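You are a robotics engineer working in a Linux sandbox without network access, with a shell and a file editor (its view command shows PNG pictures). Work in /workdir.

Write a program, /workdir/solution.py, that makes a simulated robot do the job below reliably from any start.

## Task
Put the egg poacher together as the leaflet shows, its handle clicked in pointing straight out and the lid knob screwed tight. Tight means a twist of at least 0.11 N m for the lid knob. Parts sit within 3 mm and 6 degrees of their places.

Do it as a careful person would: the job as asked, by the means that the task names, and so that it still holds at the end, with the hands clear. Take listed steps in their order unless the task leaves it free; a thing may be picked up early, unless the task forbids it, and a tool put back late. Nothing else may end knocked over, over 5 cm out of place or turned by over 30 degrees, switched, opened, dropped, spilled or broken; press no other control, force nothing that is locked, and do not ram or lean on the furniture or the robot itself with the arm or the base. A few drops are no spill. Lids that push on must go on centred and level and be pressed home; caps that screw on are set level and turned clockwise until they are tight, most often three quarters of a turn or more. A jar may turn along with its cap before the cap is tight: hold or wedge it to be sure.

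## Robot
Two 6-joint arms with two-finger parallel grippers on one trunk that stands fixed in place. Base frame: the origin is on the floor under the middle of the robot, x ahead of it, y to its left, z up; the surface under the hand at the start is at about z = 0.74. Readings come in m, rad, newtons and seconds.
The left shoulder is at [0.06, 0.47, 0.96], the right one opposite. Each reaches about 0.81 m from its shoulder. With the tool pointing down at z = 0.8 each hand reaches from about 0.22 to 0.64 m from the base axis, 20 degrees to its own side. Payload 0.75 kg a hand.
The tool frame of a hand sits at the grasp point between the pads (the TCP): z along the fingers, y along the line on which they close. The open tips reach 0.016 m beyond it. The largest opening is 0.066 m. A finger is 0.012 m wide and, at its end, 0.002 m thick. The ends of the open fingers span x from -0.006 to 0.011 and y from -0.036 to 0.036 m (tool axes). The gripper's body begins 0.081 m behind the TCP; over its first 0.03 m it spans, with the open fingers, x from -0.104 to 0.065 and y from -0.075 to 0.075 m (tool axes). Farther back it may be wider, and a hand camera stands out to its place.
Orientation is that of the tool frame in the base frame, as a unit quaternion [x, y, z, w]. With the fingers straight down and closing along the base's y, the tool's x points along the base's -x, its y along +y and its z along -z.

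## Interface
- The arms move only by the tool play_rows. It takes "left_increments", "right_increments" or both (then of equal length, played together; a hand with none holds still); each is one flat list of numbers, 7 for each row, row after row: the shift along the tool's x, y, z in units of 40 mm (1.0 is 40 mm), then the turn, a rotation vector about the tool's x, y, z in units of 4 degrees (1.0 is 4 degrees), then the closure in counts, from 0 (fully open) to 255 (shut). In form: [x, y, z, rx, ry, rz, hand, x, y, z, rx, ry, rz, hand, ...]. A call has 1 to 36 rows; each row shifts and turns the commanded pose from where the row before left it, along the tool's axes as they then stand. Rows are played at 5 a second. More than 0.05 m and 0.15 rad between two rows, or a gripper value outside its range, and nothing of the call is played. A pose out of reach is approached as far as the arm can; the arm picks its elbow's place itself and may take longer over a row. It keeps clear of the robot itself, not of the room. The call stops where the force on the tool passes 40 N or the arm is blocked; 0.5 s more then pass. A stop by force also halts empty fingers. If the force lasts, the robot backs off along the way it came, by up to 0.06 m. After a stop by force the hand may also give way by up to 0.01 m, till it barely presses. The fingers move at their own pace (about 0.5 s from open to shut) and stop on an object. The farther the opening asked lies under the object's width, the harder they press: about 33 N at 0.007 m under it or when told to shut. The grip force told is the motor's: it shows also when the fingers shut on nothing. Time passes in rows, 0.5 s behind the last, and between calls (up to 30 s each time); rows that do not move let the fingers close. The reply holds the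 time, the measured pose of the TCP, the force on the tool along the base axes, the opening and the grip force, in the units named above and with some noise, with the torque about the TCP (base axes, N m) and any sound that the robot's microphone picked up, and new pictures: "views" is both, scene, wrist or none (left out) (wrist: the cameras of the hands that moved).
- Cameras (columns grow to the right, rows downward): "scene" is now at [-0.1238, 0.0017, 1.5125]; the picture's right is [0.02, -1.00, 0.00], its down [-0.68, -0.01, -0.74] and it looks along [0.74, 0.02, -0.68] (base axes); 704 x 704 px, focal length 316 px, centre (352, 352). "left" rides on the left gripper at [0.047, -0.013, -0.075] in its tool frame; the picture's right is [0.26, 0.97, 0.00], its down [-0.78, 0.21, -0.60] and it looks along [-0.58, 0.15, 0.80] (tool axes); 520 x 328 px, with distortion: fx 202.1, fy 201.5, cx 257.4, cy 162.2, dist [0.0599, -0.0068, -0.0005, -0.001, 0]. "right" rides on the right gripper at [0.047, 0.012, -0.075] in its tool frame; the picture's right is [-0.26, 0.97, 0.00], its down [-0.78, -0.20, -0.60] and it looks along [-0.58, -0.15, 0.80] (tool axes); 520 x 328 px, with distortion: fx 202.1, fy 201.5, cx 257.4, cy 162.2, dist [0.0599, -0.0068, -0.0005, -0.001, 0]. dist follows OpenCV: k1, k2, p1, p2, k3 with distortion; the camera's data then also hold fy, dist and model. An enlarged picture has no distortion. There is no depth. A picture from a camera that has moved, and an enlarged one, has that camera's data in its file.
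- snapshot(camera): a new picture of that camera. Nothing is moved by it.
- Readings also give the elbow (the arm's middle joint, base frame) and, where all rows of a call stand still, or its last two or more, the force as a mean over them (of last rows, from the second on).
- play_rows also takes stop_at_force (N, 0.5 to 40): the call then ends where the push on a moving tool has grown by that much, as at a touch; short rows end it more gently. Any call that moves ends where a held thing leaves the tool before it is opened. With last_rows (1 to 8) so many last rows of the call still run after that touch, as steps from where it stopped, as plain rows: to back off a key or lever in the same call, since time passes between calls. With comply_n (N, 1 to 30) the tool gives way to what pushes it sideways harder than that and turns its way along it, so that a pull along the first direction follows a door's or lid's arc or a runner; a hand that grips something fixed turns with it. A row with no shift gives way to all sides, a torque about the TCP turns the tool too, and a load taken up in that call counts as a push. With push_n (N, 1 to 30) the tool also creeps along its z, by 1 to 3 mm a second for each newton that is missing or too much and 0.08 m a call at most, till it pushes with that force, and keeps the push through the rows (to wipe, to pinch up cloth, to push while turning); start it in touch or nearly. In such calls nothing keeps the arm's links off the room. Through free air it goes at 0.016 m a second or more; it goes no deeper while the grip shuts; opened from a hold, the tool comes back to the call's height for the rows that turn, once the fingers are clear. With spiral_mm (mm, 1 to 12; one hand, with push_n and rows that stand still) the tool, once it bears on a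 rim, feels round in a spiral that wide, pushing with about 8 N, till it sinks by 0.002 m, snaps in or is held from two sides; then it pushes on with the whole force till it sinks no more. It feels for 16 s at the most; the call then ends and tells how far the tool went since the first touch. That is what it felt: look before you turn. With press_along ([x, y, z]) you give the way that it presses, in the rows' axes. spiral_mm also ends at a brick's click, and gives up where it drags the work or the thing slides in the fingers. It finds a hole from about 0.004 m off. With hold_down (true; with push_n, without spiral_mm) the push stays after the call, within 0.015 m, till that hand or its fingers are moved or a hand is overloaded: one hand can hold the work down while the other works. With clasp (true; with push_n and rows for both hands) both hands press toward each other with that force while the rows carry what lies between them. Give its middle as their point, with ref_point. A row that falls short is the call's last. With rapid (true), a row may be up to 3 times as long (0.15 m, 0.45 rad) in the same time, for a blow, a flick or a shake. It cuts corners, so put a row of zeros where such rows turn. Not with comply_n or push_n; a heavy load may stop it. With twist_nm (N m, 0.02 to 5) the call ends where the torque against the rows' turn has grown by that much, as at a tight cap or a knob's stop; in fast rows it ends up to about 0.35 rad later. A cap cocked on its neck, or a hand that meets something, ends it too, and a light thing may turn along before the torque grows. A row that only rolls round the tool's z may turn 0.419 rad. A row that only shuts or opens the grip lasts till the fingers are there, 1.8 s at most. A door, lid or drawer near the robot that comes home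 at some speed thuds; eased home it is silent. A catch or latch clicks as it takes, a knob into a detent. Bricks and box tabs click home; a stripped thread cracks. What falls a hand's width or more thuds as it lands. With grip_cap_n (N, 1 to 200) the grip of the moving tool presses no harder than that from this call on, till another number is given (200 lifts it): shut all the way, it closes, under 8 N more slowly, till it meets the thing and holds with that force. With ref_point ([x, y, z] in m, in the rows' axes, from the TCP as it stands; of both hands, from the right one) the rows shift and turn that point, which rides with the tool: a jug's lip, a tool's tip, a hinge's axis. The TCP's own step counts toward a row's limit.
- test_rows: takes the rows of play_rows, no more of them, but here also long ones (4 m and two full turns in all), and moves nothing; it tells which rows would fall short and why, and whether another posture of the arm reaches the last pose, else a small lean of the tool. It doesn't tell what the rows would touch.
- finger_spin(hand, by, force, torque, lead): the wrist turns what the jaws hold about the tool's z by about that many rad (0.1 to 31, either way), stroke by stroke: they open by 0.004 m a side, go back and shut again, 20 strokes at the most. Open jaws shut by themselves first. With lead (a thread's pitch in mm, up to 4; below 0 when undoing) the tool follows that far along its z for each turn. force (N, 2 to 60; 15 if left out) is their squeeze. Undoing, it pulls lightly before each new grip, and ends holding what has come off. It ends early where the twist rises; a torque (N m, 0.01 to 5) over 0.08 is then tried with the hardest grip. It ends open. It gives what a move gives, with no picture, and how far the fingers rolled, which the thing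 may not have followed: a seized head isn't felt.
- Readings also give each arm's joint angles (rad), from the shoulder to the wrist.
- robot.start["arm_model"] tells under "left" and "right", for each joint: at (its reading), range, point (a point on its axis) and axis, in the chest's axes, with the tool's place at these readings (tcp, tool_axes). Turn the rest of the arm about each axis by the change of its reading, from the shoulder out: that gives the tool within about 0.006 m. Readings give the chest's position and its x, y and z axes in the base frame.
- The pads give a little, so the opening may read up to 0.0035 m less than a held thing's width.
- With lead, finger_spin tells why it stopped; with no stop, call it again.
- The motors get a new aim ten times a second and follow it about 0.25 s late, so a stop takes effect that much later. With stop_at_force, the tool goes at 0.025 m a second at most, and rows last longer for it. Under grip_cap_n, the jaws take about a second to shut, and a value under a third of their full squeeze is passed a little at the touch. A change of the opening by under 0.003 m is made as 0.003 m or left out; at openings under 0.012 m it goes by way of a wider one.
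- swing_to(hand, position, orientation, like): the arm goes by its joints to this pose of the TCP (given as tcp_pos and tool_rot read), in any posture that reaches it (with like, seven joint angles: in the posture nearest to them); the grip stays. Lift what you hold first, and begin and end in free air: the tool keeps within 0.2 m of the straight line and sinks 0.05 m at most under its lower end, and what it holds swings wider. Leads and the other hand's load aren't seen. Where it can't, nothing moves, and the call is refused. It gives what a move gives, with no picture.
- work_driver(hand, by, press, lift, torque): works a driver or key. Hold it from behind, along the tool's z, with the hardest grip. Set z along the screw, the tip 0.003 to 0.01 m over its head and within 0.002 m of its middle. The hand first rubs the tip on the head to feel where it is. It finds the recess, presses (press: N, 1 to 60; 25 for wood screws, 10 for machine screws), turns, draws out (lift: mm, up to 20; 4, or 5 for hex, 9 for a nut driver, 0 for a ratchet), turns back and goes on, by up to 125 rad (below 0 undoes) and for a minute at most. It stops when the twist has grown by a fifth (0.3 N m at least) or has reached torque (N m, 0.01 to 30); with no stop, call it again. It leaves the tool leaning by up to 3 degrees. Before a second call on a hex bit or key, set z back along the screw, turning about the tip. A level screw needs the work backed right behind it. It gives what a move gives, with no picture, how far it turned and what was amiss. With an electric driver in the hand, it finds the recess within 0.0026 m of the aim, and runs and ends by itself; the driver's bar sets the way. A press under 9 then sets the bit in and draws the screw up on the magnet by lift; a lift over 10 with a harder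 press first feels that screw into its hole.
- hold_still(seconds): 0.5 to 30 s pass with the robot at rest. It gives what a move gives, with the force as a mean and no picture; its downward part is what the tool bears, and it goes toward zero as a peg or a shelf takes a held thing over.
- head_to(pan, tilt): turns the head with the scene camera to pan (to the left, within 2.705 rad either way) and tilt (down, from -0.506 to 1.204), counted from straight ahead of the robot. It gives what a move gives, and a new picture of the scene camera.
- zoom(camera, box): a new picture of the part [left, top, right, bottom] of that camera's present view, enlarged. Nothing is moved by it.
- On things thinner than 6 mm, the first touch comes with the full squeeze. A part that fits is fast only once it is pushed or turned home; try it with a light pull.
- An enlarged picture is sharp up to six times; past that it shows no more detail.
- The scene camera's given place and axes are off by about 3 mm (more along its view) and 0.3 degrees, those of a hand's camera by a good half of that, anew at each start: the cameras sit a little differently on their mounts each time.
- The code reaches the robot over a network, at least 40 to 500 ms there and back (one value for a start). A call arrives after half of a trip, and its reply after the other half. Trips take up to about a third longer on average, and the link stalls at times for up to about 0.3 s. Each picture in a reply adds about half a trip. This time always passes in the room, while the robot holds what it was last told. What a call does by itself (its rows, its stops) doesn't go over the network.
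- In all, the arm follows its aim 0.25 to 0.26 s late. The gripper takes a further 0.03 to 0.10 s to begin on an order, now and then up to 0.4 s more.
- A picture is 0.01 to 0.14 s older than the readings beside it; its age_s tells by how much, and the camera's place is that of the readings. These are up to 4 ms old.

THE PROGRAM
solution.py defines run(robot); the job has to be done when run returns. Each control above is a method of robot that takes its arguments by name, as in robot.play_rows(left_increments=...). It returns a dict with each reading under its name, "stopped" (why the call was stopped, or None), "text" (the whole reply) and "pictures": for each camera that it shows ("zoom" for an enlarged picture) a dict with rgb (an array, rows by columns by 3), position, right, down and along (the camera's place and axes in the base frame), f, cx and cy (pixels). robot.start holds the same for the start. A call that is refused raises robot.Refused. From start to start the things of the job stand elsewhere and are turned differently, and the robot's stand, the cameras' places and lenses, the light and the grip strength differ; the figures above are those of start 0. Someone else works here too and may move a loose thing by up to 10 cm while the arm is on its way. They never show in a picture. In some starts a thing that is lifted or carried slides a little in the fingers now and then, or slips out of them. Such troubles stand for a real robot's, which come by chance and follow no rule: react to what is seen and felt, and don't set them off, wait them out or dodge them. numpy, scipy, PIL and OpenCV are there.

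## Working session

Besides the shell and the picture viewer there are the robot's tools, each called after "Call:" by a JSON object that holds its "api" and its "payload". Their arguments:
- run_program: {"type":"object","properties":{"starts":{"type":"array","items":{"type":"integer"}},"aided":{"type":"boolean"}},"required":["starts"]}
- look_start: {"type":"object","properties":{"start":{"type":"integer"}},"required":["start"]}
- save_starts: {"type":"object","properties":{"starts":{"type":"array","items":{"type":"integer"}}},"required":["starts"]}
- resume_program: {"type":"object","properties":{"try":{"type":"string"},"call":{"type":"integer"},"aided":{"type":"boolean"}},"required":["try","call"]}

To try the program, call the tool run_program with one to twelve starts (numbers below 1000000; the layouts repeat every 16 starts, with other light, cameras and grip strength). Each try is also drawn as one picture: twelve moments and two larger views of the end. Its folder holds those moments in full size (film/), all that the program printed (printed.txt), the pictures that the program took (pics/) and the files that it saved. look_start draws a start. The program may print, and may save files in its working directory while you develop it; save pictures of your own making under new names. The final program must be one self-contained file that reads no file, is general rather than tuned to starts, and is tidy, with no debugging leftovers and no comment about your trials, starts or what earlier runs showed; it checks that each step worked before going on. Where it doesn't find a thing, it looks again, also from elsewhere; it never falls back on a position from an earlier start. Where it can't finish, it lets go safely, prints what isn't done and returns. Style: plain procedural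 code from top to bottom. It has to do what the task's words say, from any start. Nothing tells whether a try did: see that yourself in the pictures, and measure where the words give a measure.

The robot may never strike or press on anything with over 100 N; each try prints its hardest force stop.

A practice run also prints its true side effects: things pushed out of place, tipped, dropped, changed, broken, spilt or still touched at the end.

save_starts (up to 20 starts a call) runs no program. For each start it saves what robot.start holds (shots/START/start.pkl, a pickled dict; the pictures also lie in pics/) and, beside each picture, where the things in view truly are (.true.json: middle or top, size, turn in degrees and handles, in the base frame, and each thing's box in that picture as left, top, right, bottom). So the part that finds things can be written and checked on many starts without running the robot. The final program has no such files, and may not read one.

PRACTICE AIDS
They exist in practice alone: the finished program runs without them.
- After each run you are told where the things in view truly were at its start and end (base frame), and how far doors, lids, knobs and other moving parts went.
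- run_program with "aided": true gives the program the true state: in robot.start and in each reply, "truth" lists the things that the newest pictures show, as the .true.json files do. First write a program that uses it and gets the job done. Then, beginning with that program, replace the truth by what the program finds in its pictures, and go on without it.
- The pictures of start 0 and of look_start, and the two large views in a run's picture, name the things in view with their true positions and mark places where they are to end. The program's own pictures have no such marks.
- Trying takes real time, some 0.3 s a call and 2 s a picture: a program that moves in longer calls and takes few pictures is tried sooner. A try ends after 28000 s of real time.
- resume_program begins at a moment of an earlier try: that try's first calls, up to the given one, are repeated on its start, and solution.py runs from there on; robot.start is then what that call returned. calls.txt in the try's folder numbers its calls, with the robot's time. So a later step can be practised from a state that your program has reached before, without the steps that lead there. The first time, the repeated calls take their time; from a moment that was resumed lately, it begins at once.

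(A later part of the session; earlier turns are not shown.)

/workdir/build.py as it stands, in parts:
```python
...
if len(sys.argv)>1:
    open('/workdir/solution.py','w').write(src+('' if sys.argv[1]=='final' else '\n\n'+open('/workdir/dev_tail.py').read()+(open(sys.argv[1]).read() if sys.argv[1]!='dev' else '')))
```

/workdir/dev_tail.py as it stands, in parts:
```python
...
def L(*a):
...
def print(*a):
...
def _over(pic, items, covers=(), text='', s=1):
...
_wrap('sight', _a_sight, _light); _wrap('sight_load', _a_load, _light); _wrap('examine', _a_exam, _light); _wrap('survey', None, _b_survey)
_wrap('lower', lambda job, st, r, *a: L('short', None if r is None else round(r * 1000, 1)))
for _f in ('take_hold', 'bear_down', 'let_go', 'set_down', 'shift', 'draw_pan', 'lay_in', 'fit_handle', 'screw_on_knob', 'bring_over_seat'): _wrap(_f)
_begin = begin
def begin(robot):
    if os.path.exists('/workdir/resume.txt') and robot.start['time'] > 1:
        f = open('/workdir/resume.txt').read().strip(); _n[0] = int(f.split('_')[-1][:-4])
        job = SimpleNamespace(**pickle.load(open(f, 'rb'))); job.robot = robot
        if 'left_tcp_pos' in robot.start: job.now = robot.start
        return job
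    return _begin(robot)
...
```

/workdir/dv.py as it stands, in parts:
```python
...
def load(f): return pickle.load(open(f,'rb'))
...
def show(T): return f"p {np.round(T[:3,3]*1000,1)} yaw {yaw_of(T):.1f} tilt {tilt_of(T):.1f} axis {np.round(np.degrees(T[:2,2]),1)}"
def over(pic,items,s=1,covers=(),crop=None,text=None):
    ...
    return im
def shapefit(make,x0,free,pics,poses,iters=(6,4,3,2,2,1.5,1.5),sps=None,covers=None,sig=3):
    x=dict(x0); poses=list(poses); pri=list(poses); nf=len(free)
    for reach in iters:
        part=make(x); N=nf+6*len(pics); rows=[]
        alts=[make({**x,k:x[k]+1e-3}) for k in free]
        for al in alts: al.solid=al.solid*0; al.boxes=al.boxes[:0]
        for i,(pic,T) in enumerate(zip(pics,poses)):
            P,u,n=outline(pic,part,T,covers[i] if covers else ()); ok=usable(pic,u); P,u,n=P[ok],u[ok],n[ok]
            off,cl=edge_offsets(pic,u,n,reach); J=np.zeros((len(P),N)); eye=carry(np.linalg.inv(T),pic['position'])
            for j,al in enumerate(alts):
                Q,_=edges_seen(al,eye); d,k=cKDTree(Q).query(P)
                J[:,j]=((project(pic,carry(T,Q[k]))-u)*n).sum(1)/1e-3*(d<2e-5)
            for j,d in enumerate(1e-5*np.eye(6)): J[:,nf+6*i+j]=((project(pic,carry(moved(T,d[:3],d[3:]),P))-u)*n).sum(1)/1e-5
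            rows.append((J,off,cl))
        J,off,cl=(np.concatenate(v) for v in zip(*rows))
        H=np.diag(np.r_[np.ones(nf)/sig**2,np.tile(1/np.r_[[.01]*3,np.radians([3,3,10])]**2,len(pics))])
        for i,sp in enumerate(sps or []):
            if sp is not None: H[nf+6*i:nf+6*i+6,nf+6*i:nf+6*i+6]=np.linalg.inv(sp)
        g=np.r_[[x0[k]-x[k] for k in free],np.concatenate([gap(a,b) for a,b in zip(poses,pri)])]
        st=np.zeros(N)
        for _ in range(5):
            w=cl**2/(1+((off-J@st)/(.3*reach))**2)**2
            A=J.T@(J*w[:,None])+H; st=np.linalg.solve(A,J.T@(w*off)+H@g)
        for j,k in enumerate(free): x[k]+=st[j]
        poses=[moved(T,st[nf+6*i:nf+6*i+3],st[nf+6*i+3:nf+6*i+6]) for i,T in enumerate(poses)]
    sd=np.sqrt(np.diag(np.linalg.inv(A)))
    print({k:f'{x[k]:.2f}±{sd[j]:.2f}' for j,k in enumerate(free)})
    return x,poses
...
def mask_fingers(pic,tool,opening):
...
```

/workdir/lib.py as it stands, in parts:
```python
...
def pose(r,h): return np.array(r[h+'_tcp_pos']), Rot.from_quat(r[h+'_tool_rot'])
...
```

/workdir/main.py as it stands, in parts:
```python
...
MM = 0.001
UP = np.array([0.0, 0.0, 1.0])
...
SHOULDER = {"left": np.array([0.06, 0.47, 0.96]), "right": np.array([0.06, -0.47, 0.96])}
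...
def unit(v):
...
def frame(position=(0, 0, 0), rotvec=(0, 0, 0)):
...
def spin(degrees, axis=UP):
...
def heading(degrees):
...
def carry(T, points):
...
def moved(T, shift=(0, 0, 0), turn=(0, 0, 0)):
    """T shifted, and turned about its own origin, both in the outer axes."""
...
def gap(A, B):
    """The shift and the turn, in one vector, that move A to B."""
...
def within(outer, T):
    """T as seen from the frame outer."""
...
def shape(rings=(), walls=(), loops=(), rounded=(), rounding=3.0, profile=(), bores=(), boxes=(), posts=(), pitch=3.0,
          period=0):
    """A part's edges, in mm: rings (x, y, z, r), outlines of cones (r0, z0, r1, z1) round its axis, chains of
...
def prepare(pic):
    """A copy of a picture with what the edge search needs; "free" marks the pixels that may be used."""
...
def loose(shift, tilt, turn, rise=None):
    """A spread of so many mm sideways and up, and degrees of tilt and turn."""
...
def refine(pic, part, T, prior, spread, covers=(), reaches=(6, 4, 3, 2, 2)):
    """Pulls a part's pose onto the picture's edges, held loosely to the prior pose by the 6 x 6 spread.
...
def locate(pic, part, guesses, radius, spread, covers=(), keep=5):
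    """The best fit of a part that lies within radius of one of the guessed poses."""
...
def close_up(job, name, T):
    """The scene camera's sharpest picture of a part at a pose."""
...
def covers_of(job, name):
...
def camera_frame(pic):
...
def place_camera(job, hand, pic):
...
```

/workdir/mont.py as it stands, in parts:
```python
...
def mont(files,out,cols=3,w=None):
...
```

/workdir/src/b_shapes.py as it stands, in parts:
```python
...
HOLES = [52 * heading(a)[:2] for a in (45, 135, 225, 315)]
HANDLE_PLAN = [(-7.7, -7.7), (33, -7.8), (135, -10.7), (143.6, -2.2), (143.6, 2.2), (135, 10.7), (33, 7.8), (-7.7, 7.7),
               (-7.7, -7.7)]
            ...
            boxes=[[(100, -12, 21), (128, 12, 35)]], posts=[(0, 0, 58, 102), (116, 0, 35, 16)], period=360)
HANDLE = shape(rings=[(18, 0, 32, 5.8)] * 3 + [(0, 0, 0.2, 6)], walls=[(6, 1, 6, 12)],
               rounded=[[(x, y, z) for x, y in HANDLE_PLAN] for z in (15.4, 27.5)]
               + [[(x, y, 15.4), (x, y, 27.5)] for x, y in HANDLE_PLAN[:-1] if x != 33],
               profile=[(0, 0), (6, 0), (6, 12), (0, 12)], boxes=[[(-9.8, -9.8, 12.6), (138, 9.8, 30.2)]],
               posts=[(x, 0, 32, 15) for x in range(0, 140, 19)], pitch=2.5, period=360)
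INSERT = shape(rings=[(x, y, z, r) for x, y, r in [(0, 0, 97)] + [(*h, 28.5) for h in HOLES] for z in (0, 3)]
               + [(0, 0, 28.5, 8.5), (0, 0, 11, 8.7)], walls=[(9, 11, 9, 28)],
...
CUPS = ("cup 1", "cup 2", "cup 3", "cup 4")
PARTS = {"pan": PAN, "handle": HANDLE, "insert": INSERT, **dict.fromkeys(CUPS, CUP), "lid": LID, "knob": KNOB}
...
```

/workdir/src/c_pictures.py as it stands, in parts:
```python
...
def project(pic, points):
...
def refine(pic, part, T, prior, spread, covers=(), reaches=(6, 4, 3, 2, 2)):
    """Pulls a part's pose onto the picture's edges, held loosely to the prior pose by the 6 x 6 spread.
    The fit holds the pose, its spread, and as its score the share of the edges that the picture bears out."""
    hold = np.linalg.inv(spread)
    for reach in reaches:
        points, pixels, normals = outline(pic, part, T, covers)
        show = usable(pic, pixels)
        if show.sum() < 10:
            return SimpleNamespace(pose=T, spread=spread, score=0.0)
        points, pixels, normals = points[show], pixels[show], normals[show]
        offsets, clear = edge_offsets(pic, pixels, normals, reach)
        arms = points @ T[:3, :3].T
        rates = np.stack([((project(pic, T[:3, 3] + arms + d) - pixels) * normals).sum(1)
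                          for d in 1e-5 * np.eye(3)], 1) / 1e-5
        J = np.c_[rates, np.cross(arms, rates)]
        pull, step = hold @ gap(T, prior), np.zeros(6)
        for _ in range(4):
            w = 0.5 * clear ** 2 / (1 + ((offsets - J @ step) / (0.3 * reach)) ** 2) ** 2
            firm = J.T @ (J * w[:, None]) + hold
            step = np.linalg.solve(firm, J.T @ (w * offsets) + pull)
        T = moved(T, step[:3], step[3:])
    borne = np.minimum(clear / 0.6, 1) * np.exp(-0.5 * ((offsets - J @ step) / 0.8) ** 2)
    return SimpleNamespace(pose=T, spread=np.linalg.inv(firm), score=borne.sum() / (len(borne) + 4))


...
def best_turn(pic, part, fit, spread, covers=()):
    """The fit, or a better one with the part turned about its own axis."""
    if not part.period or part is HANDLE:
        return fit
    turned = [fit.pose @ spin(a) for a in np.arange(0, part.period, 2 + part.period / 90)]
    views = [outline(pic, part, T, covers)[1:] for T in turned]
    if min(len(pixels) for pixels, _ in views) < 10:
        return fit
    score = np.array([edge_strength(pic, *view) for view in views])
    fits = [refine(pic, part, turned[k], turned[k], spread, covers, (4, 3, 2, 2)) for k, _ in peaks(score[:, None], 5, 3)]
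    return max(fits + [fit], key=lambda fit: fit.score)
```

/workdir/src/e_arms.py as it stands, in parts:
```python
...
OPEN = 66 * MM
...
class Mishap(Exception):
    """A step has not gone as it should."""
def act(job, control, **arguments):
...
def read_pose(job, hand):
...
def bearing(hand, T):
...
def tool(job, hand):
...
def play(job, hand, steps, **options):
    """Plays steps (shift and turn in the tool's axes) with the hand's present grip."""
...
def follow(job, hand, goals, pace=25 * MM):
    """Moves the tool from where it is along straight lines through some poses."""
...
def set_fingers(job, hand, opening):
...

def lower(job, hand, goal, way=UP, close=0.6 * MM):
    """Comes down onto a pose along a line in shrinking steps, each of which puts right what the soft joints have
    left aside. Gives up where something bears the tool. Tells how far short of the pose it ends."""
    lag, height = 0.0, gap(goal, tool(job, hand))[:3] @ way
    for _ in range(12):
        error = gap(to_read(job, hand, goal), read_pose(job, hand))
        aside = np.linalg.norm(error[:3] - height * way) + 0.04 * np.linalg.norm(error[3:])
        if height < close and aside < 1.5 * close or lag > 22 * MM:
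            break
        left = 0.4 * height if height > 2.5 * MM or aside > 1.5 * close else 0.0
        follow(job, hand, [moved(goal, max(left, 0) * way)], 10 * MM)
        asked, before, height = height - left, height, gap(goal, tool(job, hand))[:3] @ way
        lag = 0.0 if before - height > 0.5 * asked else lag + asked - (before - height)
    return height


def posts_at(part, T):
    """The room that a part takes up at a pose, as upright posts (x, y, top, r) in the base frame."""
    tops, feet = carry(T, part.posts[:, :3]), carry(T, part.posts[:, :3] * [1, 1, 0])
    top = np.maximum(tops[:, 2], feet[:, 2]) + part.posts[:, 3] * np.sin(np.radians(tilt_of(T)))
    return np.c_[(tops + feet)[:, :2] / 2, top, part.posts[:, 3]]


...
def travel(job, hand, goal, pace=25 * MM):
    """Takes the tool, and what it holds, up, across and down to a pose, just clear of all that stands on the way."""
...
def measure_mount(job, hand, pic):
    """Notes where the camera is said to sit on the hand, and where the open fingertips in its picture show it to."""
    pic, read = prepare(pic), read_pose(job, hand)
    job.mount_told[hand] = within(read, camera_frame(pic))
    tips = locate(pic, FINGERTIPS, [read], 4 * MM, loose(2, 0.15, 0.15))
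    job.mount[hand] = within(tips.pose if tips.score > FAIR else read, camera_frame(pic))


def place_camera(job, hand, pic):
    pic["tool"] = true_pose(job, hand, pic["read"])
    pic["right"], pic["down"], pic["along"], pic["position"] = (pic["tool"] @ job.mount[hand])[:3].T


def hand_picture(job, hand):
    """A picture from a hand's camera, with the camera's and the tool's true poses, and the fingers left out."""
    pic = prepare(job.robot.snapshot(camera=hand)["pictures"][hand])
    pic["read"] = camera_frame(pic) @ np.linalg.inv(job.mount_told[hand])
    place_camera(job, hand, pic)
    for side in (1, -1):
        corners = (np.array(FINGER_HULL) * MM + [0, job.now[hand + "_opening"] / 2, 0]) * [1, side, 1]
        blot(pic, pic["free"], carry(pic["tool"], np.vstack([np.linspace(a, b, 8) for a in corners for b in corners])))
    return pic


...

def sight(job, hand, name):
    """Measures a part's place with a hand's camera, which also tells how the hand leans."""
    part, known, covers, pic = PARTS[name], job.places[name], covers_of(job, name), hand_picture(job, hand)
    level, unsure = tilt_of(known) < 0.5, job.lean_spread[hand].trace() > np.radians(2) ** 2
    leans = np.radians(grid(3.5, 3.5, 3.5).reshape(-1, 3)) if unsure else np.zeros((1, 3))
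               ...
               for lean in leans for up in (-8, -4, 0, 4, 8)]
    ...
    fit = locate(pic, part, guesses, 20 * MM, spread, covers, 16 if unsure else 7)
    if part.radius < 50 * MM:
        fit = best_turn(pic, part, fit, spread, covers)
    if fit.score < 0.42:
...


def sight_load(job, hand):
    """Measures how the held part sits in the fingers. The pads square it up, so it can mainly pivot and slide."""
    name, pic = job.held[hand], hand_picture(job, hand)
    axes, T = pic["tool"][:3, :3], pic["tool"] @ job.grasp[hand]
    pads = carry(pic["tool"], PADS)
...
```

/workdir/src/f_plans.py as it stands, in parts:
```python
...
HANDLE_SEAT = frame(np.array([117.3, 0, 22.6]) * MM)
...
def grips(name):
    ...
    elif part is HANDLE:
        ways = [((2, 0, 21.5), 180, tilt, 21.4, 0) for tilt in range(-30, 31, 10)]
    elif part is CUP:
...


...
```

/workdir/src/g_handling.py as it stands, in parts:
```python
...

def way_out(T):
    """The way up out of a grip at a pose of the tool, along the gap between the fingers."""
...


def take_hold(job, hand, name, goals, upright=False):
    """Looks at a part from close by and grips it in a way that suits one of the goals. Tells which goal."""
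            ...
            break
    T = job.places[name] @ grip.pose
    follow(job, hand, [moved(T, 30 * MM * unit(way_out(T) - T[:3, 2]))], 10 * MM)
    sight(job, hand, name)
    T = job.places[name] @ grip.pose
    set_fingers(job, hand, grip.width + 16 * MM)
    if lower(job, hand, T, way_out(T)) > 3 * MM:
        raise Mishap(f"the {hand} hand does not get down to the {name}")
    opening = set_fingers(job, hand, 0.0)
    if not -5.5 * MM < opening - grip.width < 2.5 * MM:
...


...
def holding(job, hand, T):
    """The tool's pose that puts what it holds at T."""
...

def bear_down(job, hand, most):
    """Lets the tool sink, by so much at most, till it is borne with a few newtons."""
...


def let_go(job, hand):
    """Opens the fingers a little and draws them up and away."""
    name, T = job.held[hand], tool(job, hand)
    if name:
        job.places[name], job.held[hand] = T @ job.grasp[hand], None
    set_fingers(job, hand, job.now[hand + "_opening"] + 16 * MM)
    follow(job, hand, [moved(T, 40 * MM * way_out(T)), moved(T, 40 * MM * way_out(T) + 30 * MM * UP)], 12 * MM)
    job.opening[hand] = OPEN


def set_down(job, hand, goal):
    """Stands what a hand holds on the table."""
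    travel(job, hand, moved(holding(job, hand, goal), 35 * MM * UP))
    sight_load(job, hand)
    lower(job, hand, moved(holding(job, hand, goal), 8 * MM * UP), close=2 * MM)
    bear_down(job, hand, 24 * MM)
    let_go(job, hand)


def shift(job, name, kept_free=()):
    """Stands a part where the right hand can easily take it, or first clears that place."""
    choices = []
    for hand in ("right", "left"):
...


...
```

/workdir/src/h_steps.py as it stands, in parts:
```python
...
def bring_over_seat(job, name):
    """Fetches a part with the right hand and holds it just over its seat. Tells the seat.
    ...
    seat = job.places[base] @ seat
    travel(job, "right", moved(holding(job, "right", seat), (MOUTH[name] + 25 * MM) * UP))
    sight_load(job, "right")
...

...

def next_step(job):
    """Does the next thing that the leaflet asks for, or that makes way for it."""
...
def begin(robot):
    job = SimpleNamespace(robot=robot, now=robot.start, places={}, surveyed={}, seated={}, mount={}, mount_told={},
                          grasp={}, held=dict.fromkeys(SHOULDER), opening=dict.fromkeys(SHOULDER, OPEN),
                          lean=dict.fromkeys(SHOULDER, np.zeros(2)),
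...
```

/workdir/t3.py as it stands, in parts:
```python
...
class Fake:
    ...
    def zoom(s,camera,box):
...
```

View /workdir/pics/m.png

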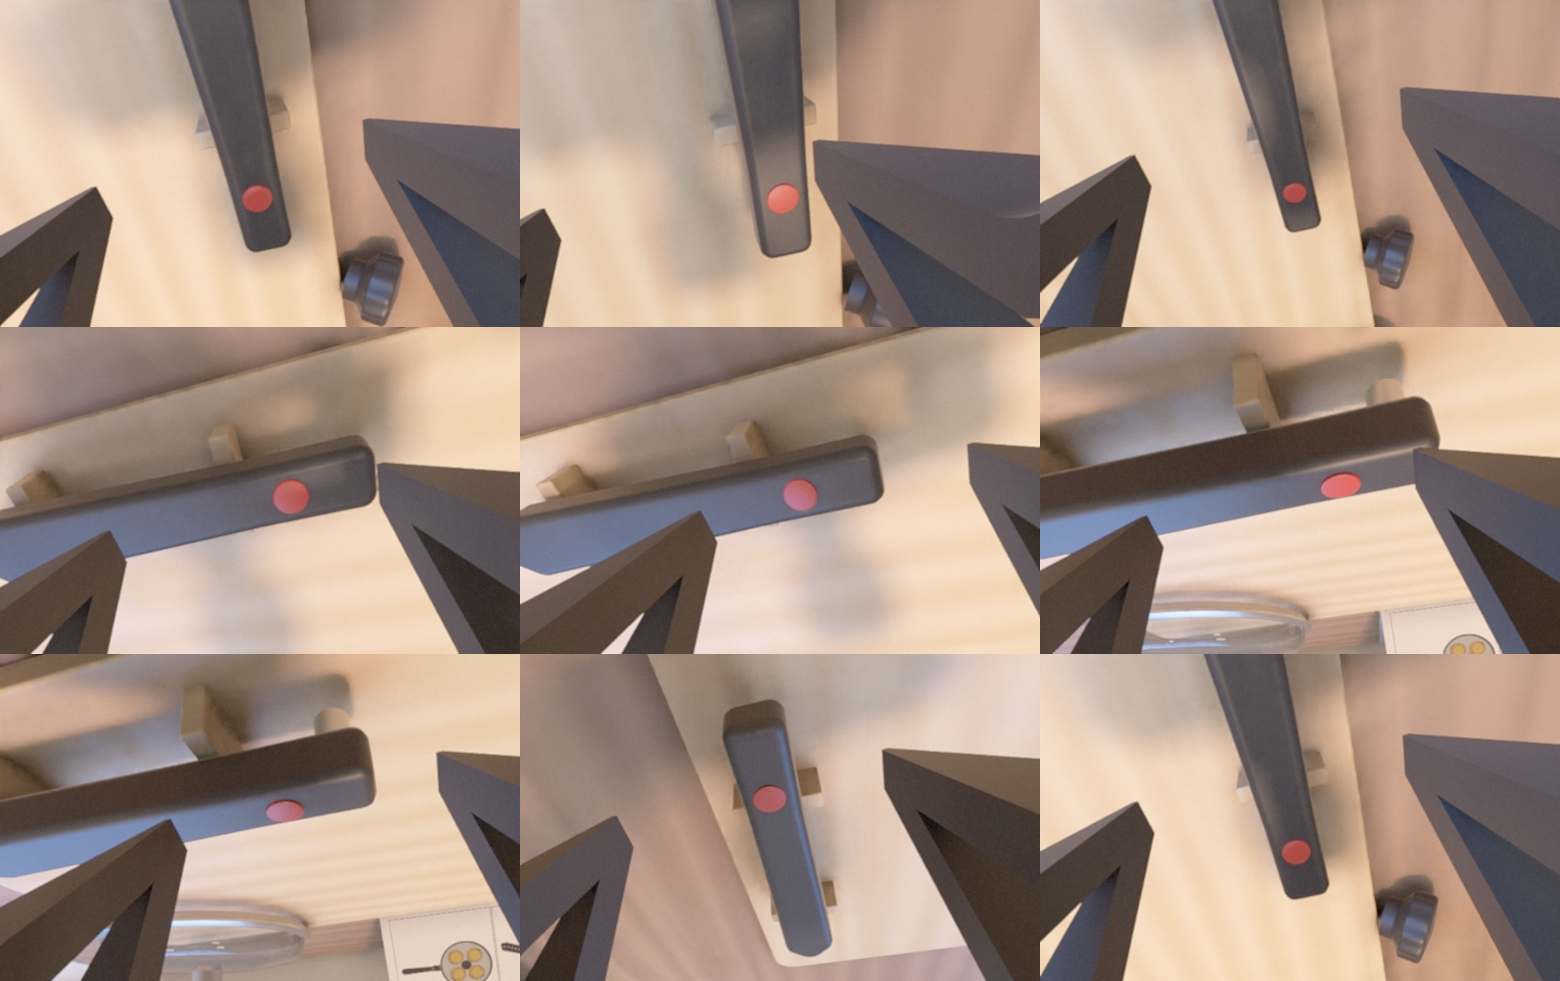

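```bash
cd /workdir && python3 - <<'EOF'
s=open('dv.py').read()
s=s.replace("sps=None,covers=None,sig=3):","sps=None,covers=None,sig=3,groups=None):")
s=s.replace("        g=np.r_[[x0[k]","        if groups is not None:\n            G=np.array(groups); H[nf:,nf:]=np.linalg.inv(np.kron(G[:,None]==G,loose(15,3,10))+np.kron(np.eye(len(G)),loose(.3,.15,.15)))\n        g=np.r_[[x0[k]")
open('dv.py','w').write(s)
EOF
cat > t7.py <<'EOF'
from dv import *
def make(x):
    plan=[(x['x0'],-x['w0']),(x['x1'],-x['w1']),(x['x2'],-x['w2']),(x['x2'],x['w2']),(x['x1'],x['w1']),(x['x0'],x['w0']),(x['x0'],-x['w0'])]
    return shape(rings=[(x['dx'],0,x['dz'],x['dr'])]*2+[(0,0,x['pz'],x['pr'])],walls=[(x['pr'],1,x['pr'],12)],
      rounded=[[(a,b,z) for a,b in plan] for z in (x['z0'],x['z1'])]+[[(a,b,x['z0']),(a,b,x['z1'])] for a,b in plan[:-1]],
      profile=[(0,0),(5.8,0),(5.8,12),(0,12)],boxes=[[(-8.8,-9,12.6),(138,9,30)]],pitch=2.0,rounding=x['ro'])
x0=dict(x0=-7.,w0=7.2,x1=135,w1=10.8,x2=143.4,w2=2,z0=15.3,z1=27.5,dx=18,dz=32,dr=6.1,pz=.2,pr=6,ro=3)
pics=[];poses=[];H=make(x0); groups=[0]*7+[1]*3+[2]*2+[3]
T0=frame([.4257,-.326,.761])@spin(-92.5)
for k in range(13):
    d=load(f'runs/012_start0/h{k:02d}.pkl'); job=SimpleNamespace(**d['job']); job.lean['right']=np.radians([2.6,-1.3]); p=prepare(d['pic'])
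    p['read']=camera_frame(p)@np.linalg.inv(job.mount_told['right']); place_camera(job,'right',p); mask_fingers(p,p['tool'],.066)
    f=locate(p,H,[moved(T0,[0,0,z]) for z in (-.004,0,.004)],.012,loose(5,.5,2,3),keep=8); pics.append(p); poses.append(f.pose); print(k,round(f.score,2),show(f.pose))
first={g:poses[groups.index(g)] for g in groups}
import dv
x=x0
for it in range(2):
    pri=[poses[groups.index(g)] for g in groups]
    x,poses=shapefit(make,x,['x0','w0','x1','w1','x2','w2','z0','z1','dx','dr','pz','pr'],pics,pri,iters=(10,8,6,4,3,3,2,2),sig=2,groups=groups)
H=make(x)
for p,T in zip(pics,poses): print(round(refine(p,H,T,T,loose(.1,.1,.1)).score,2),show(T))
mont([over(pics[k],[(H,poses[k])],1.5) for k in (0,7,11,12)],'pics/m.png',2)
EOF
python3 t7.py
```

```text
0 0.74 p [ 423.9 -317.4  757.9] yaw -90.5 tilt 0.1 axis [ 0.1 -0.1]
1 0.65 p [ 423.3 -316.5  755.7] yaw -91.6 tilt 0.1 axis [-0.   0.1]
2 0.74 p [ 425.3 -316.   756. ] yaw -90.7 tilt 0.1 axis [0.1 0.1]
3 0.71 p [ 423.3 -318.3  760.9] yaw -89.8 tilt 0.1 axis [ 0.  -0.1]
4 0.73 p [ 424.5 -316.7  756.8] yaw -90.4 tilt 0.2 axis [ 0.  -0.2]
5 0.82 p [ 423.9 -316.2  755.5] yaw -90.3 tilt 0.1 axis [-0.  -0.1]
6 0.79 p [ 424.2 -317.2  756.7] yaw -90.3 tilt 0.2 axis [ 0.  -0.2]
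7 0.7 p [ 426.2 -315.9  755.9] yaw -90.7 tilt 0.1 axis [ 0. -0.]
8 0.63 p [ 422.7 -314.7  763. ] yaw -91.6 tilt 0.1 axis [ 0.1 -0. ]
9 0.72 p [ 426.6 -315.8  755.7] yaw -90.4 tilt 0.1 axis [0.  0.1]
10 0.51 p [ 417.8 -311.9  756.6] yaw -90.7 tilt 0.1 axis [ 0.1 -0. ]
11 0.51 p [ 418.6 -313.6  755.4] yaw -90.8 tilt 0.1 axis [0.  0.1]
12 0.54 p [ 424.6 -313.5  760. ] yaw -91.6 tilt 0.2 axis [ 0.1 -0.2]
{'x0': '-8.04±0.19', 'w0': '6.93±0.07', 'x1': '135.56±1.04', 'w1': '10.42±0.10', 'x2': '143.94±1.24', 'w2': '2.27±0.94', 'z0': '14.65±0.21', 'z1': '27.04±0.16', 'dx': '18.01±0.23', 'dr': '6.04±0.04', 'pz': '-0.65±0.46', 'pr': '6.17±0.15'}
{'x0': '-8.07±0.18', 'w0': '6.93±0.07', 'x1': '135.92±1.04', 'w1': '10.44±0.10', 'x2': '144.26±1.24', 'w2': '2.29±0.94', 'z0': '14.59±0.21', 'z1': '27.03±0.16', 'dx': '17.98±0.23', 'dr': '6.04±0.04', 'pz': '-0.72±0.46', 'pr': '6.17±0.15'}
0.82 p [ 423.1 -318.3  759.1] yaw -90.2 tilt 1.1 axis [1.1 0.3]
0.7 p [ 423.  -318.3  759. ] yaw -90.2 tilt 1.1 axis [1.  0.3]
0.84 p [ 423.4 -318.   759.2] yaw -90.2 tilt 1.2 axis [1.1 0.3]
0.78 p [ 423.1 -317.9  759.2] yaw -90.2 tilt 1.1 axis [1.1 0.4]
0.8 p [ 423.6 -318.4  759. ] yaw -90.2 tilt 1.2 axis [1.1 0.3]
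0.87 p [ 423.1 -318.2  759. ] yaw -90.2 tilt 1.1 axis [1.  0.3]
0.85 p [ 423.4 -318.7  758.8] yaw -90.2 tilt 1.1 axis [1.1 0.3]
0.8 p [ 424.7 -316.1  758.4] yaw -90.5 tilt 0.8 axis [0.7 0.4]
0.77 p [ 424.5 -316.2  758.3] yaw -90.5 tilt 0.7 axis [0.6 0.4]
0.81 p [ 425.2 -316.4  758.6] yaw -90.3 tilt 0.8 axis [0.7 0.4]
0.85 p [ 415.2 -311.   758.5] yaw -88.3 tilt 1.8 axis [ 1.1 -1.4]
0.84 p [ 415.  -311.2  758.1] yaw -88.2 tilt 1.8 axis [ 1.1 -1.4]
0.82 p [ 422.5 -316.9  756. ] yaw -89.6 tilt 2.7 axis [2.7 0. ]
```

View /workdir/pics/m.png

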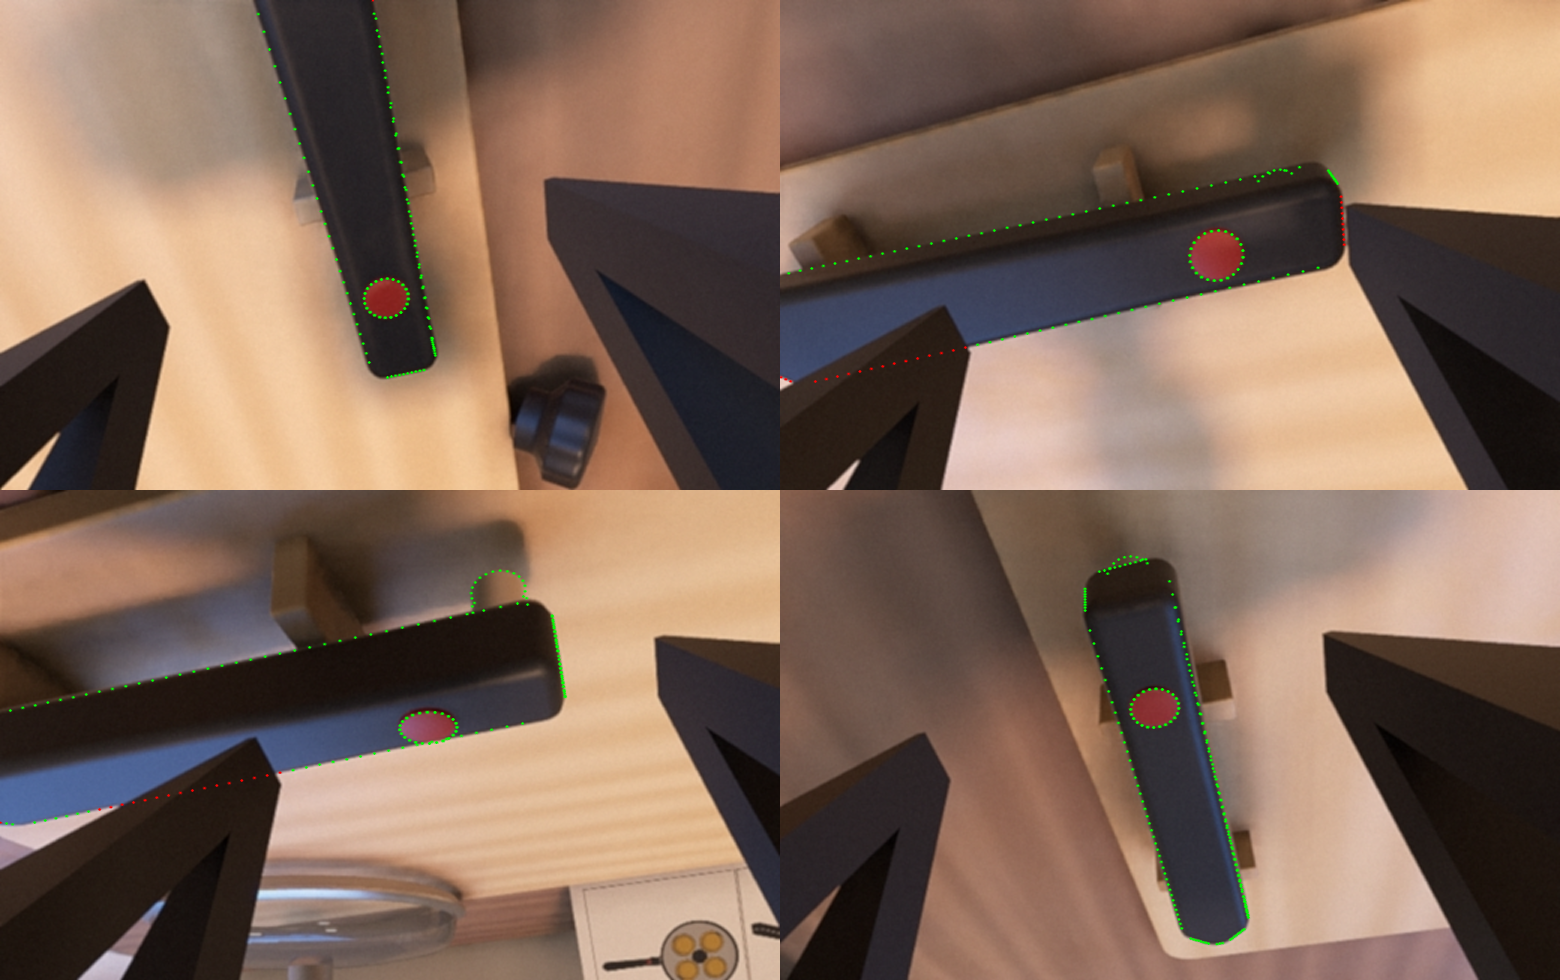

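```bash
cd /workdir && python3 - <<'EOF'
import re
def sub(f,a,b,n=1):
    s=open(f).read(); assert s.count(a)>=1,(f,a); open(f,'w').write(s.replace(a,b))
def between(f,a,b,new):
    s=open(f).read(); i=s.index(a); j=s.index(b,i); open(f,'w').write(s[:i]+new+s[j:])
open('ed.py','w').write('''def sub(f,a,b):
    f='/workdir/'+f; s=open(f).read(); assert s.count(a)>=1,(f,a); open(f,'w').write(s.replace(a,b))
def between(f,a,b,new):
    f='/workdir/'+f; s=open(f).read(); i=s.index(a); j=s.index(b,i+1) if b else len(s); open(f,'w').write(s[:i]+new+s[j:])
''')
between('src/b_shapes.py','HANDLE_PLAN =','BOARD =',"HANDLE_PLAN = [(-8, -6.95), (135.9, -10.45), (144, -2.2), (144, 2.2), (135.9, 10.45), (-8, 6.95), (-8, -6.95)]\n")
between('src/b_shapes.py','HANDLE = shape','INSERT =','''HANDLE = shape(rings=[(18, 0, 32.3, 6.05)] * 2 + [(0, 0, 0, 6.1)], walls=[(6.1, 1, 6.1, 12)],
               rounded=[[(x, y, z) for x, y in HANDLE_PLAN] for z in (15, 27.3)]
               + [[(x, y, 15), (x, y, 27.3)] for x, y in HANDLE_PLAN[:-1]],
               profile=[(0, 0), (6, 0), (6, 12), (0, 12)], boxes=[[(-10, -9.3, 12.2), (138, 9.3, 30)]],
               posts=[(x, 0, 32, 15) for x in range(0, 140, 19)], pitch=2.5, period=360)
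''')
sub('src/f_plans.py','tilt, 21.4, 0)','tilt, 22.5, 0)')
between('src/e_arms.py','def lower(','def posts_at','''def step_down(job, hand, goal, depth):
    """Moves the tool a little way down to a pose. Tells whether something bears it there: the joints' friction
    shows as an upward force too, so the most that has shown while sinking freely is left out."""
    before = tool(job, hand)[2, 3]
    follow(job, hand, [goal], 8 * MM)
    force, free = job.now[hand + "_ft_force"][2], job.free_force[hand]
    if force > (free[-1] + 3.5 if free else 14):
        return True
    if before - tool(job, hand)[2, 3] > 0.7 * depth and len(free) < 4:
        free.append(max([force] + free))
    return False


def lower(job, hand, goal, way):
    """Comes down onto a pose along a line. The soft joints are true only while none of them turns back, so it
    goes in steps that all lead down, each putting right what is left aside. Tells how far off the pose it ends."""
    job.free_force[hand] = []
    for _ in range(20):
        height = tool(job, hand)[2, 3] - goal[2, 3]
        depth = np.clip(0.35 * height, 2.5 * MM, 12 * MM)
        if height < 1.2 * MM or step_down(job, hand, moved(goal, (height - depth) * way / way[2]), depth):
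            break
    return gap(goal, tool(job, hand))[:3]


def sink(job, hand, most):
    """Lets the tool sink straight down, by so much at most. Tells whether it has come to be borne."""
    floor = tool(job, hand)[2, 3] - most
    for _ in range(10 + int(most / (2 * MM))):
        if step_down(job, hand, moved(tool(job, hand), -2.5 * MM * UP), 2.5 * MM):
            return True
        if tool(job, hand)[2, 3] < floor:
            break
    return False


''')
between('src/e_arms.py','def hand_picture','    pic["read"]','''def hand_picture(job, hand, points=None):
    """A picture from a hand's camera, enlarged round some points if they are given and close together. It holds the
    camera's and the tool's true poses, and leaves out the fingers."""
    box = np.array([0, 0, 520, 328])
    if points is not None:
        lens = {**job.lens[hand], "read": read_pose(job, hand)}
        place_camera(job, hand, lens)
        pixels = np.clip(project(lens, points), box[:2], box[2:])
        half = np.maximum((np.ptp(pixels, axis=0) / 2 + 12) / box[2:], 0.17).max() * box[2:]
        middle = np.clip((pixels.min(0) + pixels.max(0)) / 2, half, box[2:] - half)
        box = np.r_[middle - half, middle + half] if half[0] < 210 else box
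    if box[2] - box[0] < 520:
        pic = prepare(job.robot.zoom(camera=hand, box=[float(v) for v in box])["pictures"]["zoom"])
    else:
        pic = prepare(job.robot.snapshot(camera=hand)["pictures"][hand])
''')
sub('src/e_arms.py','    job.mount_told[hand] = within','    job.lens[hand] = {key: pic[key] for key in ("f", "cx", "cy")}\n    job.mount_told[hand] = within')
between('src/e_arms.py','def sight(','    level, unsure','''def core_of(part, T):
    """The points of a part that matter most for gripping it or fitting it."""
    return carry(T, part.points[part.points[:, 0] < 45 * MM] if part is HANDLE else part.points)


def sight(job, hand, name, finely=False):
    """Measures a part's place with a hand's camera, which also tells how the hand leans."""
    part, known, covers = PARTS[name], job.places[name], covers_of(job, name)
    pic = hand_picture(job, hand, core_of(part, known) if finely else None)
''')
sub('src/e_arms.py','''    name, pic = job.held[hand], hand_picture(job, hand)
''','''    name = job.held[hand]
    pic = hand_picture(job, hand, core_of(PARTS[name], tool(job, hand) @ job.grasp[hand]))
''')
sub('src/e_arms.py','if part.radius < 50 * MM:\n        fit = best_turn','if part.radius < 50 * MM and not finely:\n        fit = best_turn')
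# a turn that hides edges behind the fingers must not win
sub('src/c_pictures.py','score=borne.sum() / (len(borne) + 4))','score=borne.sum() / (len(borne) + 4),\n                           borne=borne.sum())')
sub('src/c_pictures.py','spread=spread, score=0.0)','spread=spread, score=0.0, borne=0.0)')
sub('src/c_pictures.py','return max(fits + [fit], key=lambda fit: fit.score)','return max(fits + [fit], key=lambda fit: fit.score * fit.borne ** 0.5)')
between('src/g_handling.py','def way_out','def take_hold','''def way_in(hand, T):
    """The line on which to come down to a pose of the tool: from a little farther out, so that shoulder and elbow
    both keep turning, and along the gap between the fingers."""
    way = UP + 0.12 * heading(bearing(hand, T))
    return unit(way - T[2, 1] * T[:3, 1])


''')
between('src/g_handling.py','    T = job.places[name] @ grip.pose\n    follow','    opening = set_fingers','''    T = job.places[name] @ grip.pose
    follow(job, hand, [moved(T, 40 * MM * unit(way_in(hand, T) - T[:3, 2]))], 10 * MM)
    sight(job, hand, name, finely=True)
    T = job.places[name] @ grip.pose
    set_fingers(job, hand, grip.width + 16 * MM)
    if np.linalg.norm(lower(job, hand, T, way_in(hand, T))) > 4 * MM:
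        raise Mishap(f"the {hand} hand does not get down to the {name}")
''')
between('src/g_handling.py','def bear_down','def shift','''def let_go(job, hand):
    """Opens the fingers a little and draws them up and away."""
    name, T = job.held[hand], tool(job, hand)
    if name:
        job.places[name], job.held[hand] = T @ job.grasp[hand], None
    follow(job, hand, [moved(T, 5 * MM * UP)])
    set_fingers(job, hand, job.now[hand + "_opening"] + 16 * MM)
    out = moved(T, 40 * MM * way_in(hand, T))
    follow(job, hand, [out, moved(out, 30 * MM * UP)], 10 * MM)
    job.opening[hand] = OPEN


def set_down(job, hand, goal):
    """Stands what a hand holds on the table."""
    travel(job, hand, moved(holding(job, hand, goal), 45 * MM * UP))
    sight_load(job, hand)
    lower(job, hand, moved(holding(job, hand, goal), 8 * MM * UP), UP)
    sink(job, hand, 24 * MM)
    let_go(job, hand)


''')
between('src/h_steps.py','    travel(job, "right", moved(holding(job, "right", seat), (MOUTH','def next_step','''    mouth = moved(seat, (MOUTH[name] + 4 * MM) * UP)
    way = UP + 0.12 * heading(bearing("right", holding(job, "right", mouth)))
    travel(job, "right", moved(holding(job, "right", mouth), 40 * MM * way))
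    for _ in range(3):
        sight_load(job, "right")
        off = lower(job, "right", holding(job, "right", mouth), way)
        if np.linalg.norm(off[:2]) < 0.9 * MM:
            break
        follow(job, "right", [moved(holding(job, "right", mouth), 35 * MM * way)], 10 * MM)
    return seat


MOUTH = {"handle": 12.4 * MM, "insert": 15.5 * MM, **dict.fromkeys(CUPS, 20 * MM), "lid": 7 * MM, "knob": 12 * MM}


def height_over(job, seat):
    return (tool(job, "right") @ job.grasp["right"])[2, 3] - seat[2, 3]


def downward(job):
    return [float(v) for v in -tool(job, "right")[2, :3]]


def lay_in(job, name):
    """Lays the insert, a cup or the lid into its seat."""
    seat = bring_over_seat(job, name)
    sink(job, "right", height_over(job, seat) + 8 * MM)
    watch(job, name, seat)
    let_go(job, "right")
    job.seated[name] = within(job.places["pan"], seat)


def fit_handle(job):
    seat = bring_over_seat(job, "handle")
    sink(job, "right", height_over(job, seat))
    watch(job, "handle", seat)
    for force in (6, 10, 14, 18, 22, 26):
        play(job, "right", np.zeros((8, 6)), push_n=force, press_along=downward(job))
        watch(job, "handle", seat)
        if "heard" in job.now["text"]:
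            break
    let_go(job, "right")
    job.seated["handle"] = HANDLE_SEAT


def screw_on_knob(job):
    seat = bring_over_seat(job, "knob")
    sink(job, "right", height_over(job, seat))
    watch(job, "knob", seat)
    act(job, "finger_spin", hand="right", by=20, force=15, torque=0.2, lead=1.0)
    watch(job, "knob", seat)
    let_go(job, "right")
    job.seated["knob"] = within(job.places["pan"], seat)


''')
sub('src/h_steps.py','grasp={}, held','lens={}, free_force={}, grasp={}, held')
sub('dev_tail.py',"None if r is None else round(r * 1000, 1)","None if r is None else np.round(r * 1000, 1)")
sub('dev_tail.py',"'bear_down'","'sink'")
sub('dev_tail.py',"_begin = begin",'''def watch(job, name, seat):
    pic = close_up(job, 'pan', job.places['pan']); _pn[0] += 1; f = f"d/{_pn[0]:03d}_watch_{name.replace(' ', '')}"
    cv2.imwrite(f + '.jpg', _over(pic, [], (), f[2:]))
    L(f, 'off seat', np.round(gap(seat, tool(job, 'right') @ job.grasp['right']) * [1000, 1000, 1000, 57, 57, 57], 1), *[f"{t['name'].split()[-1]}{t['centre']}y{t['yaw']}t{t['tilt']}" for t in _last.get('truth', []) if t['name'].split()[-1] in ('pan', name.split()[0]) and np.linalg.norm(np.array(t['centre'])[:2] - seat[:2, 3]) < .15])
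_begin = begin''')
sub('dev_tail.py',"        if 'left_tcp_pos' in","        job.__dict__.setdefault('free_force', {}); job.__dict__.setdefault('lens', dict.fromkeys(SHOULDER, dict(f=202., cx=257.4, cy=162.2)))\n        if 'left_tcp_pos' in")
sub('dev_tail.py',"        if name == 'xx'","") if False else None
EOF
python3 build.py dev; echo /workdir/runs/010_start0/d/state_37.pkl > resume.txt; sed -n 34,39p runs/010_start0/calls.txt | cut -c1-150
cat > lg.sh <<'EOF'
#!/bin/bash
# lg.sh rundir : log without the calls
grep -v '^ *#' /workdir/runs/$1*/log.txt | grep -v '> \(examine\|sight\|lower\|sink\|let_go\|take_hold\|bring\|survey\)' | sed -E 's/^ +//; s/ +/ /g; s/\[ /[/g; s/ \]/]/g; s/ax \[-?0\. -?0\.\] //; s/d\///' | cut -c1-${2:-170}
EOF
chmod +x lg.sh
```

```text
34 59.0 s play_rows
35 60.9 s play_rows
36 62.9 s play_rows
37 65.4 s play_rows
38 69.0 s play_rows
39 69.5 s zoom
```

Call:
{"api": "resume_program", "payload": {"try": "runs/010_start0", "call": 37, "aided": true}}

```text
start 0: the program ran to its end; ended at 800 s after 446 calls; force stops 1, the hardest at 50 N; side effects: poacher lid is still touched; picture: runs/013_start0/film.png
truly, at the start (base frame, m): poacher insert middle [0.562, 0.318, 0.766], turned -122.0 degrees; poaching cup middle [0.426, 0.056, 0.774], turned 170.0 degrees; poaching cup middle [0.325, 0.166, 0.762], turned 41.0 degrees; poaching cup middle [0.33, -0.002, 0.762], turned 60.0 degrees; poaching cup middle [0.403, -0.134, 0.774], turned -114.0 degrees; glass poacher lid middle [0.683, -0.492, 0.782], turned -144.0 degrees; lid knob middle [0.373, -0.246, 0.757], turned -115.0 degrees; pan handle middle [0.425, -0.388, 0.775], turned -90.0 degrees; beech pastry board middle [0.55, -0.12, 0.756], turned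 -90.0 degrees; poacher pan middle [0.59, -0.088, 0.781], turned -90.0 degrees
truly, at the end (base frame, m): poacher insert middle [0.523, -0.232, 0.808], turned -178.0 degrees; poaching cup middle [0.484, -0.197, 0.795], turned 138.0 degrees; poaching cup middle [0.558, -0.193, 0.795], turned 44.0 degrees; poaching cup middle [0.562, -0.267, 0.795], turned -42.0 degrees; poaching cup middle [0.487, -0.271, 0.795], turned -132.0 degrees; glass poacher lid middle [0.664, -0.491, 0.843], turned -144.0 degrees; lid knob middle [0.373, -0.246, 0.757], turned -115.0 degrees; pan handle middle [0.526, -0.417, 0.791], turned -89.0 degrees; poacher pan middle [0.523, -0.245, 0.781], turned -89.0 degrees; beech pastry board middle [0.55, -0.12, 0.756], turned -90.0 degrees; leaflet middle [0.823, -0.112, 0.873], turned -91.0 degrees
h>.Mishap: the right hand was stopped: stopped in row 6 (right hand): the force on the tool passed its limit at 50 N (the readings are from after the stop); the commanded pose is now the measured one
```

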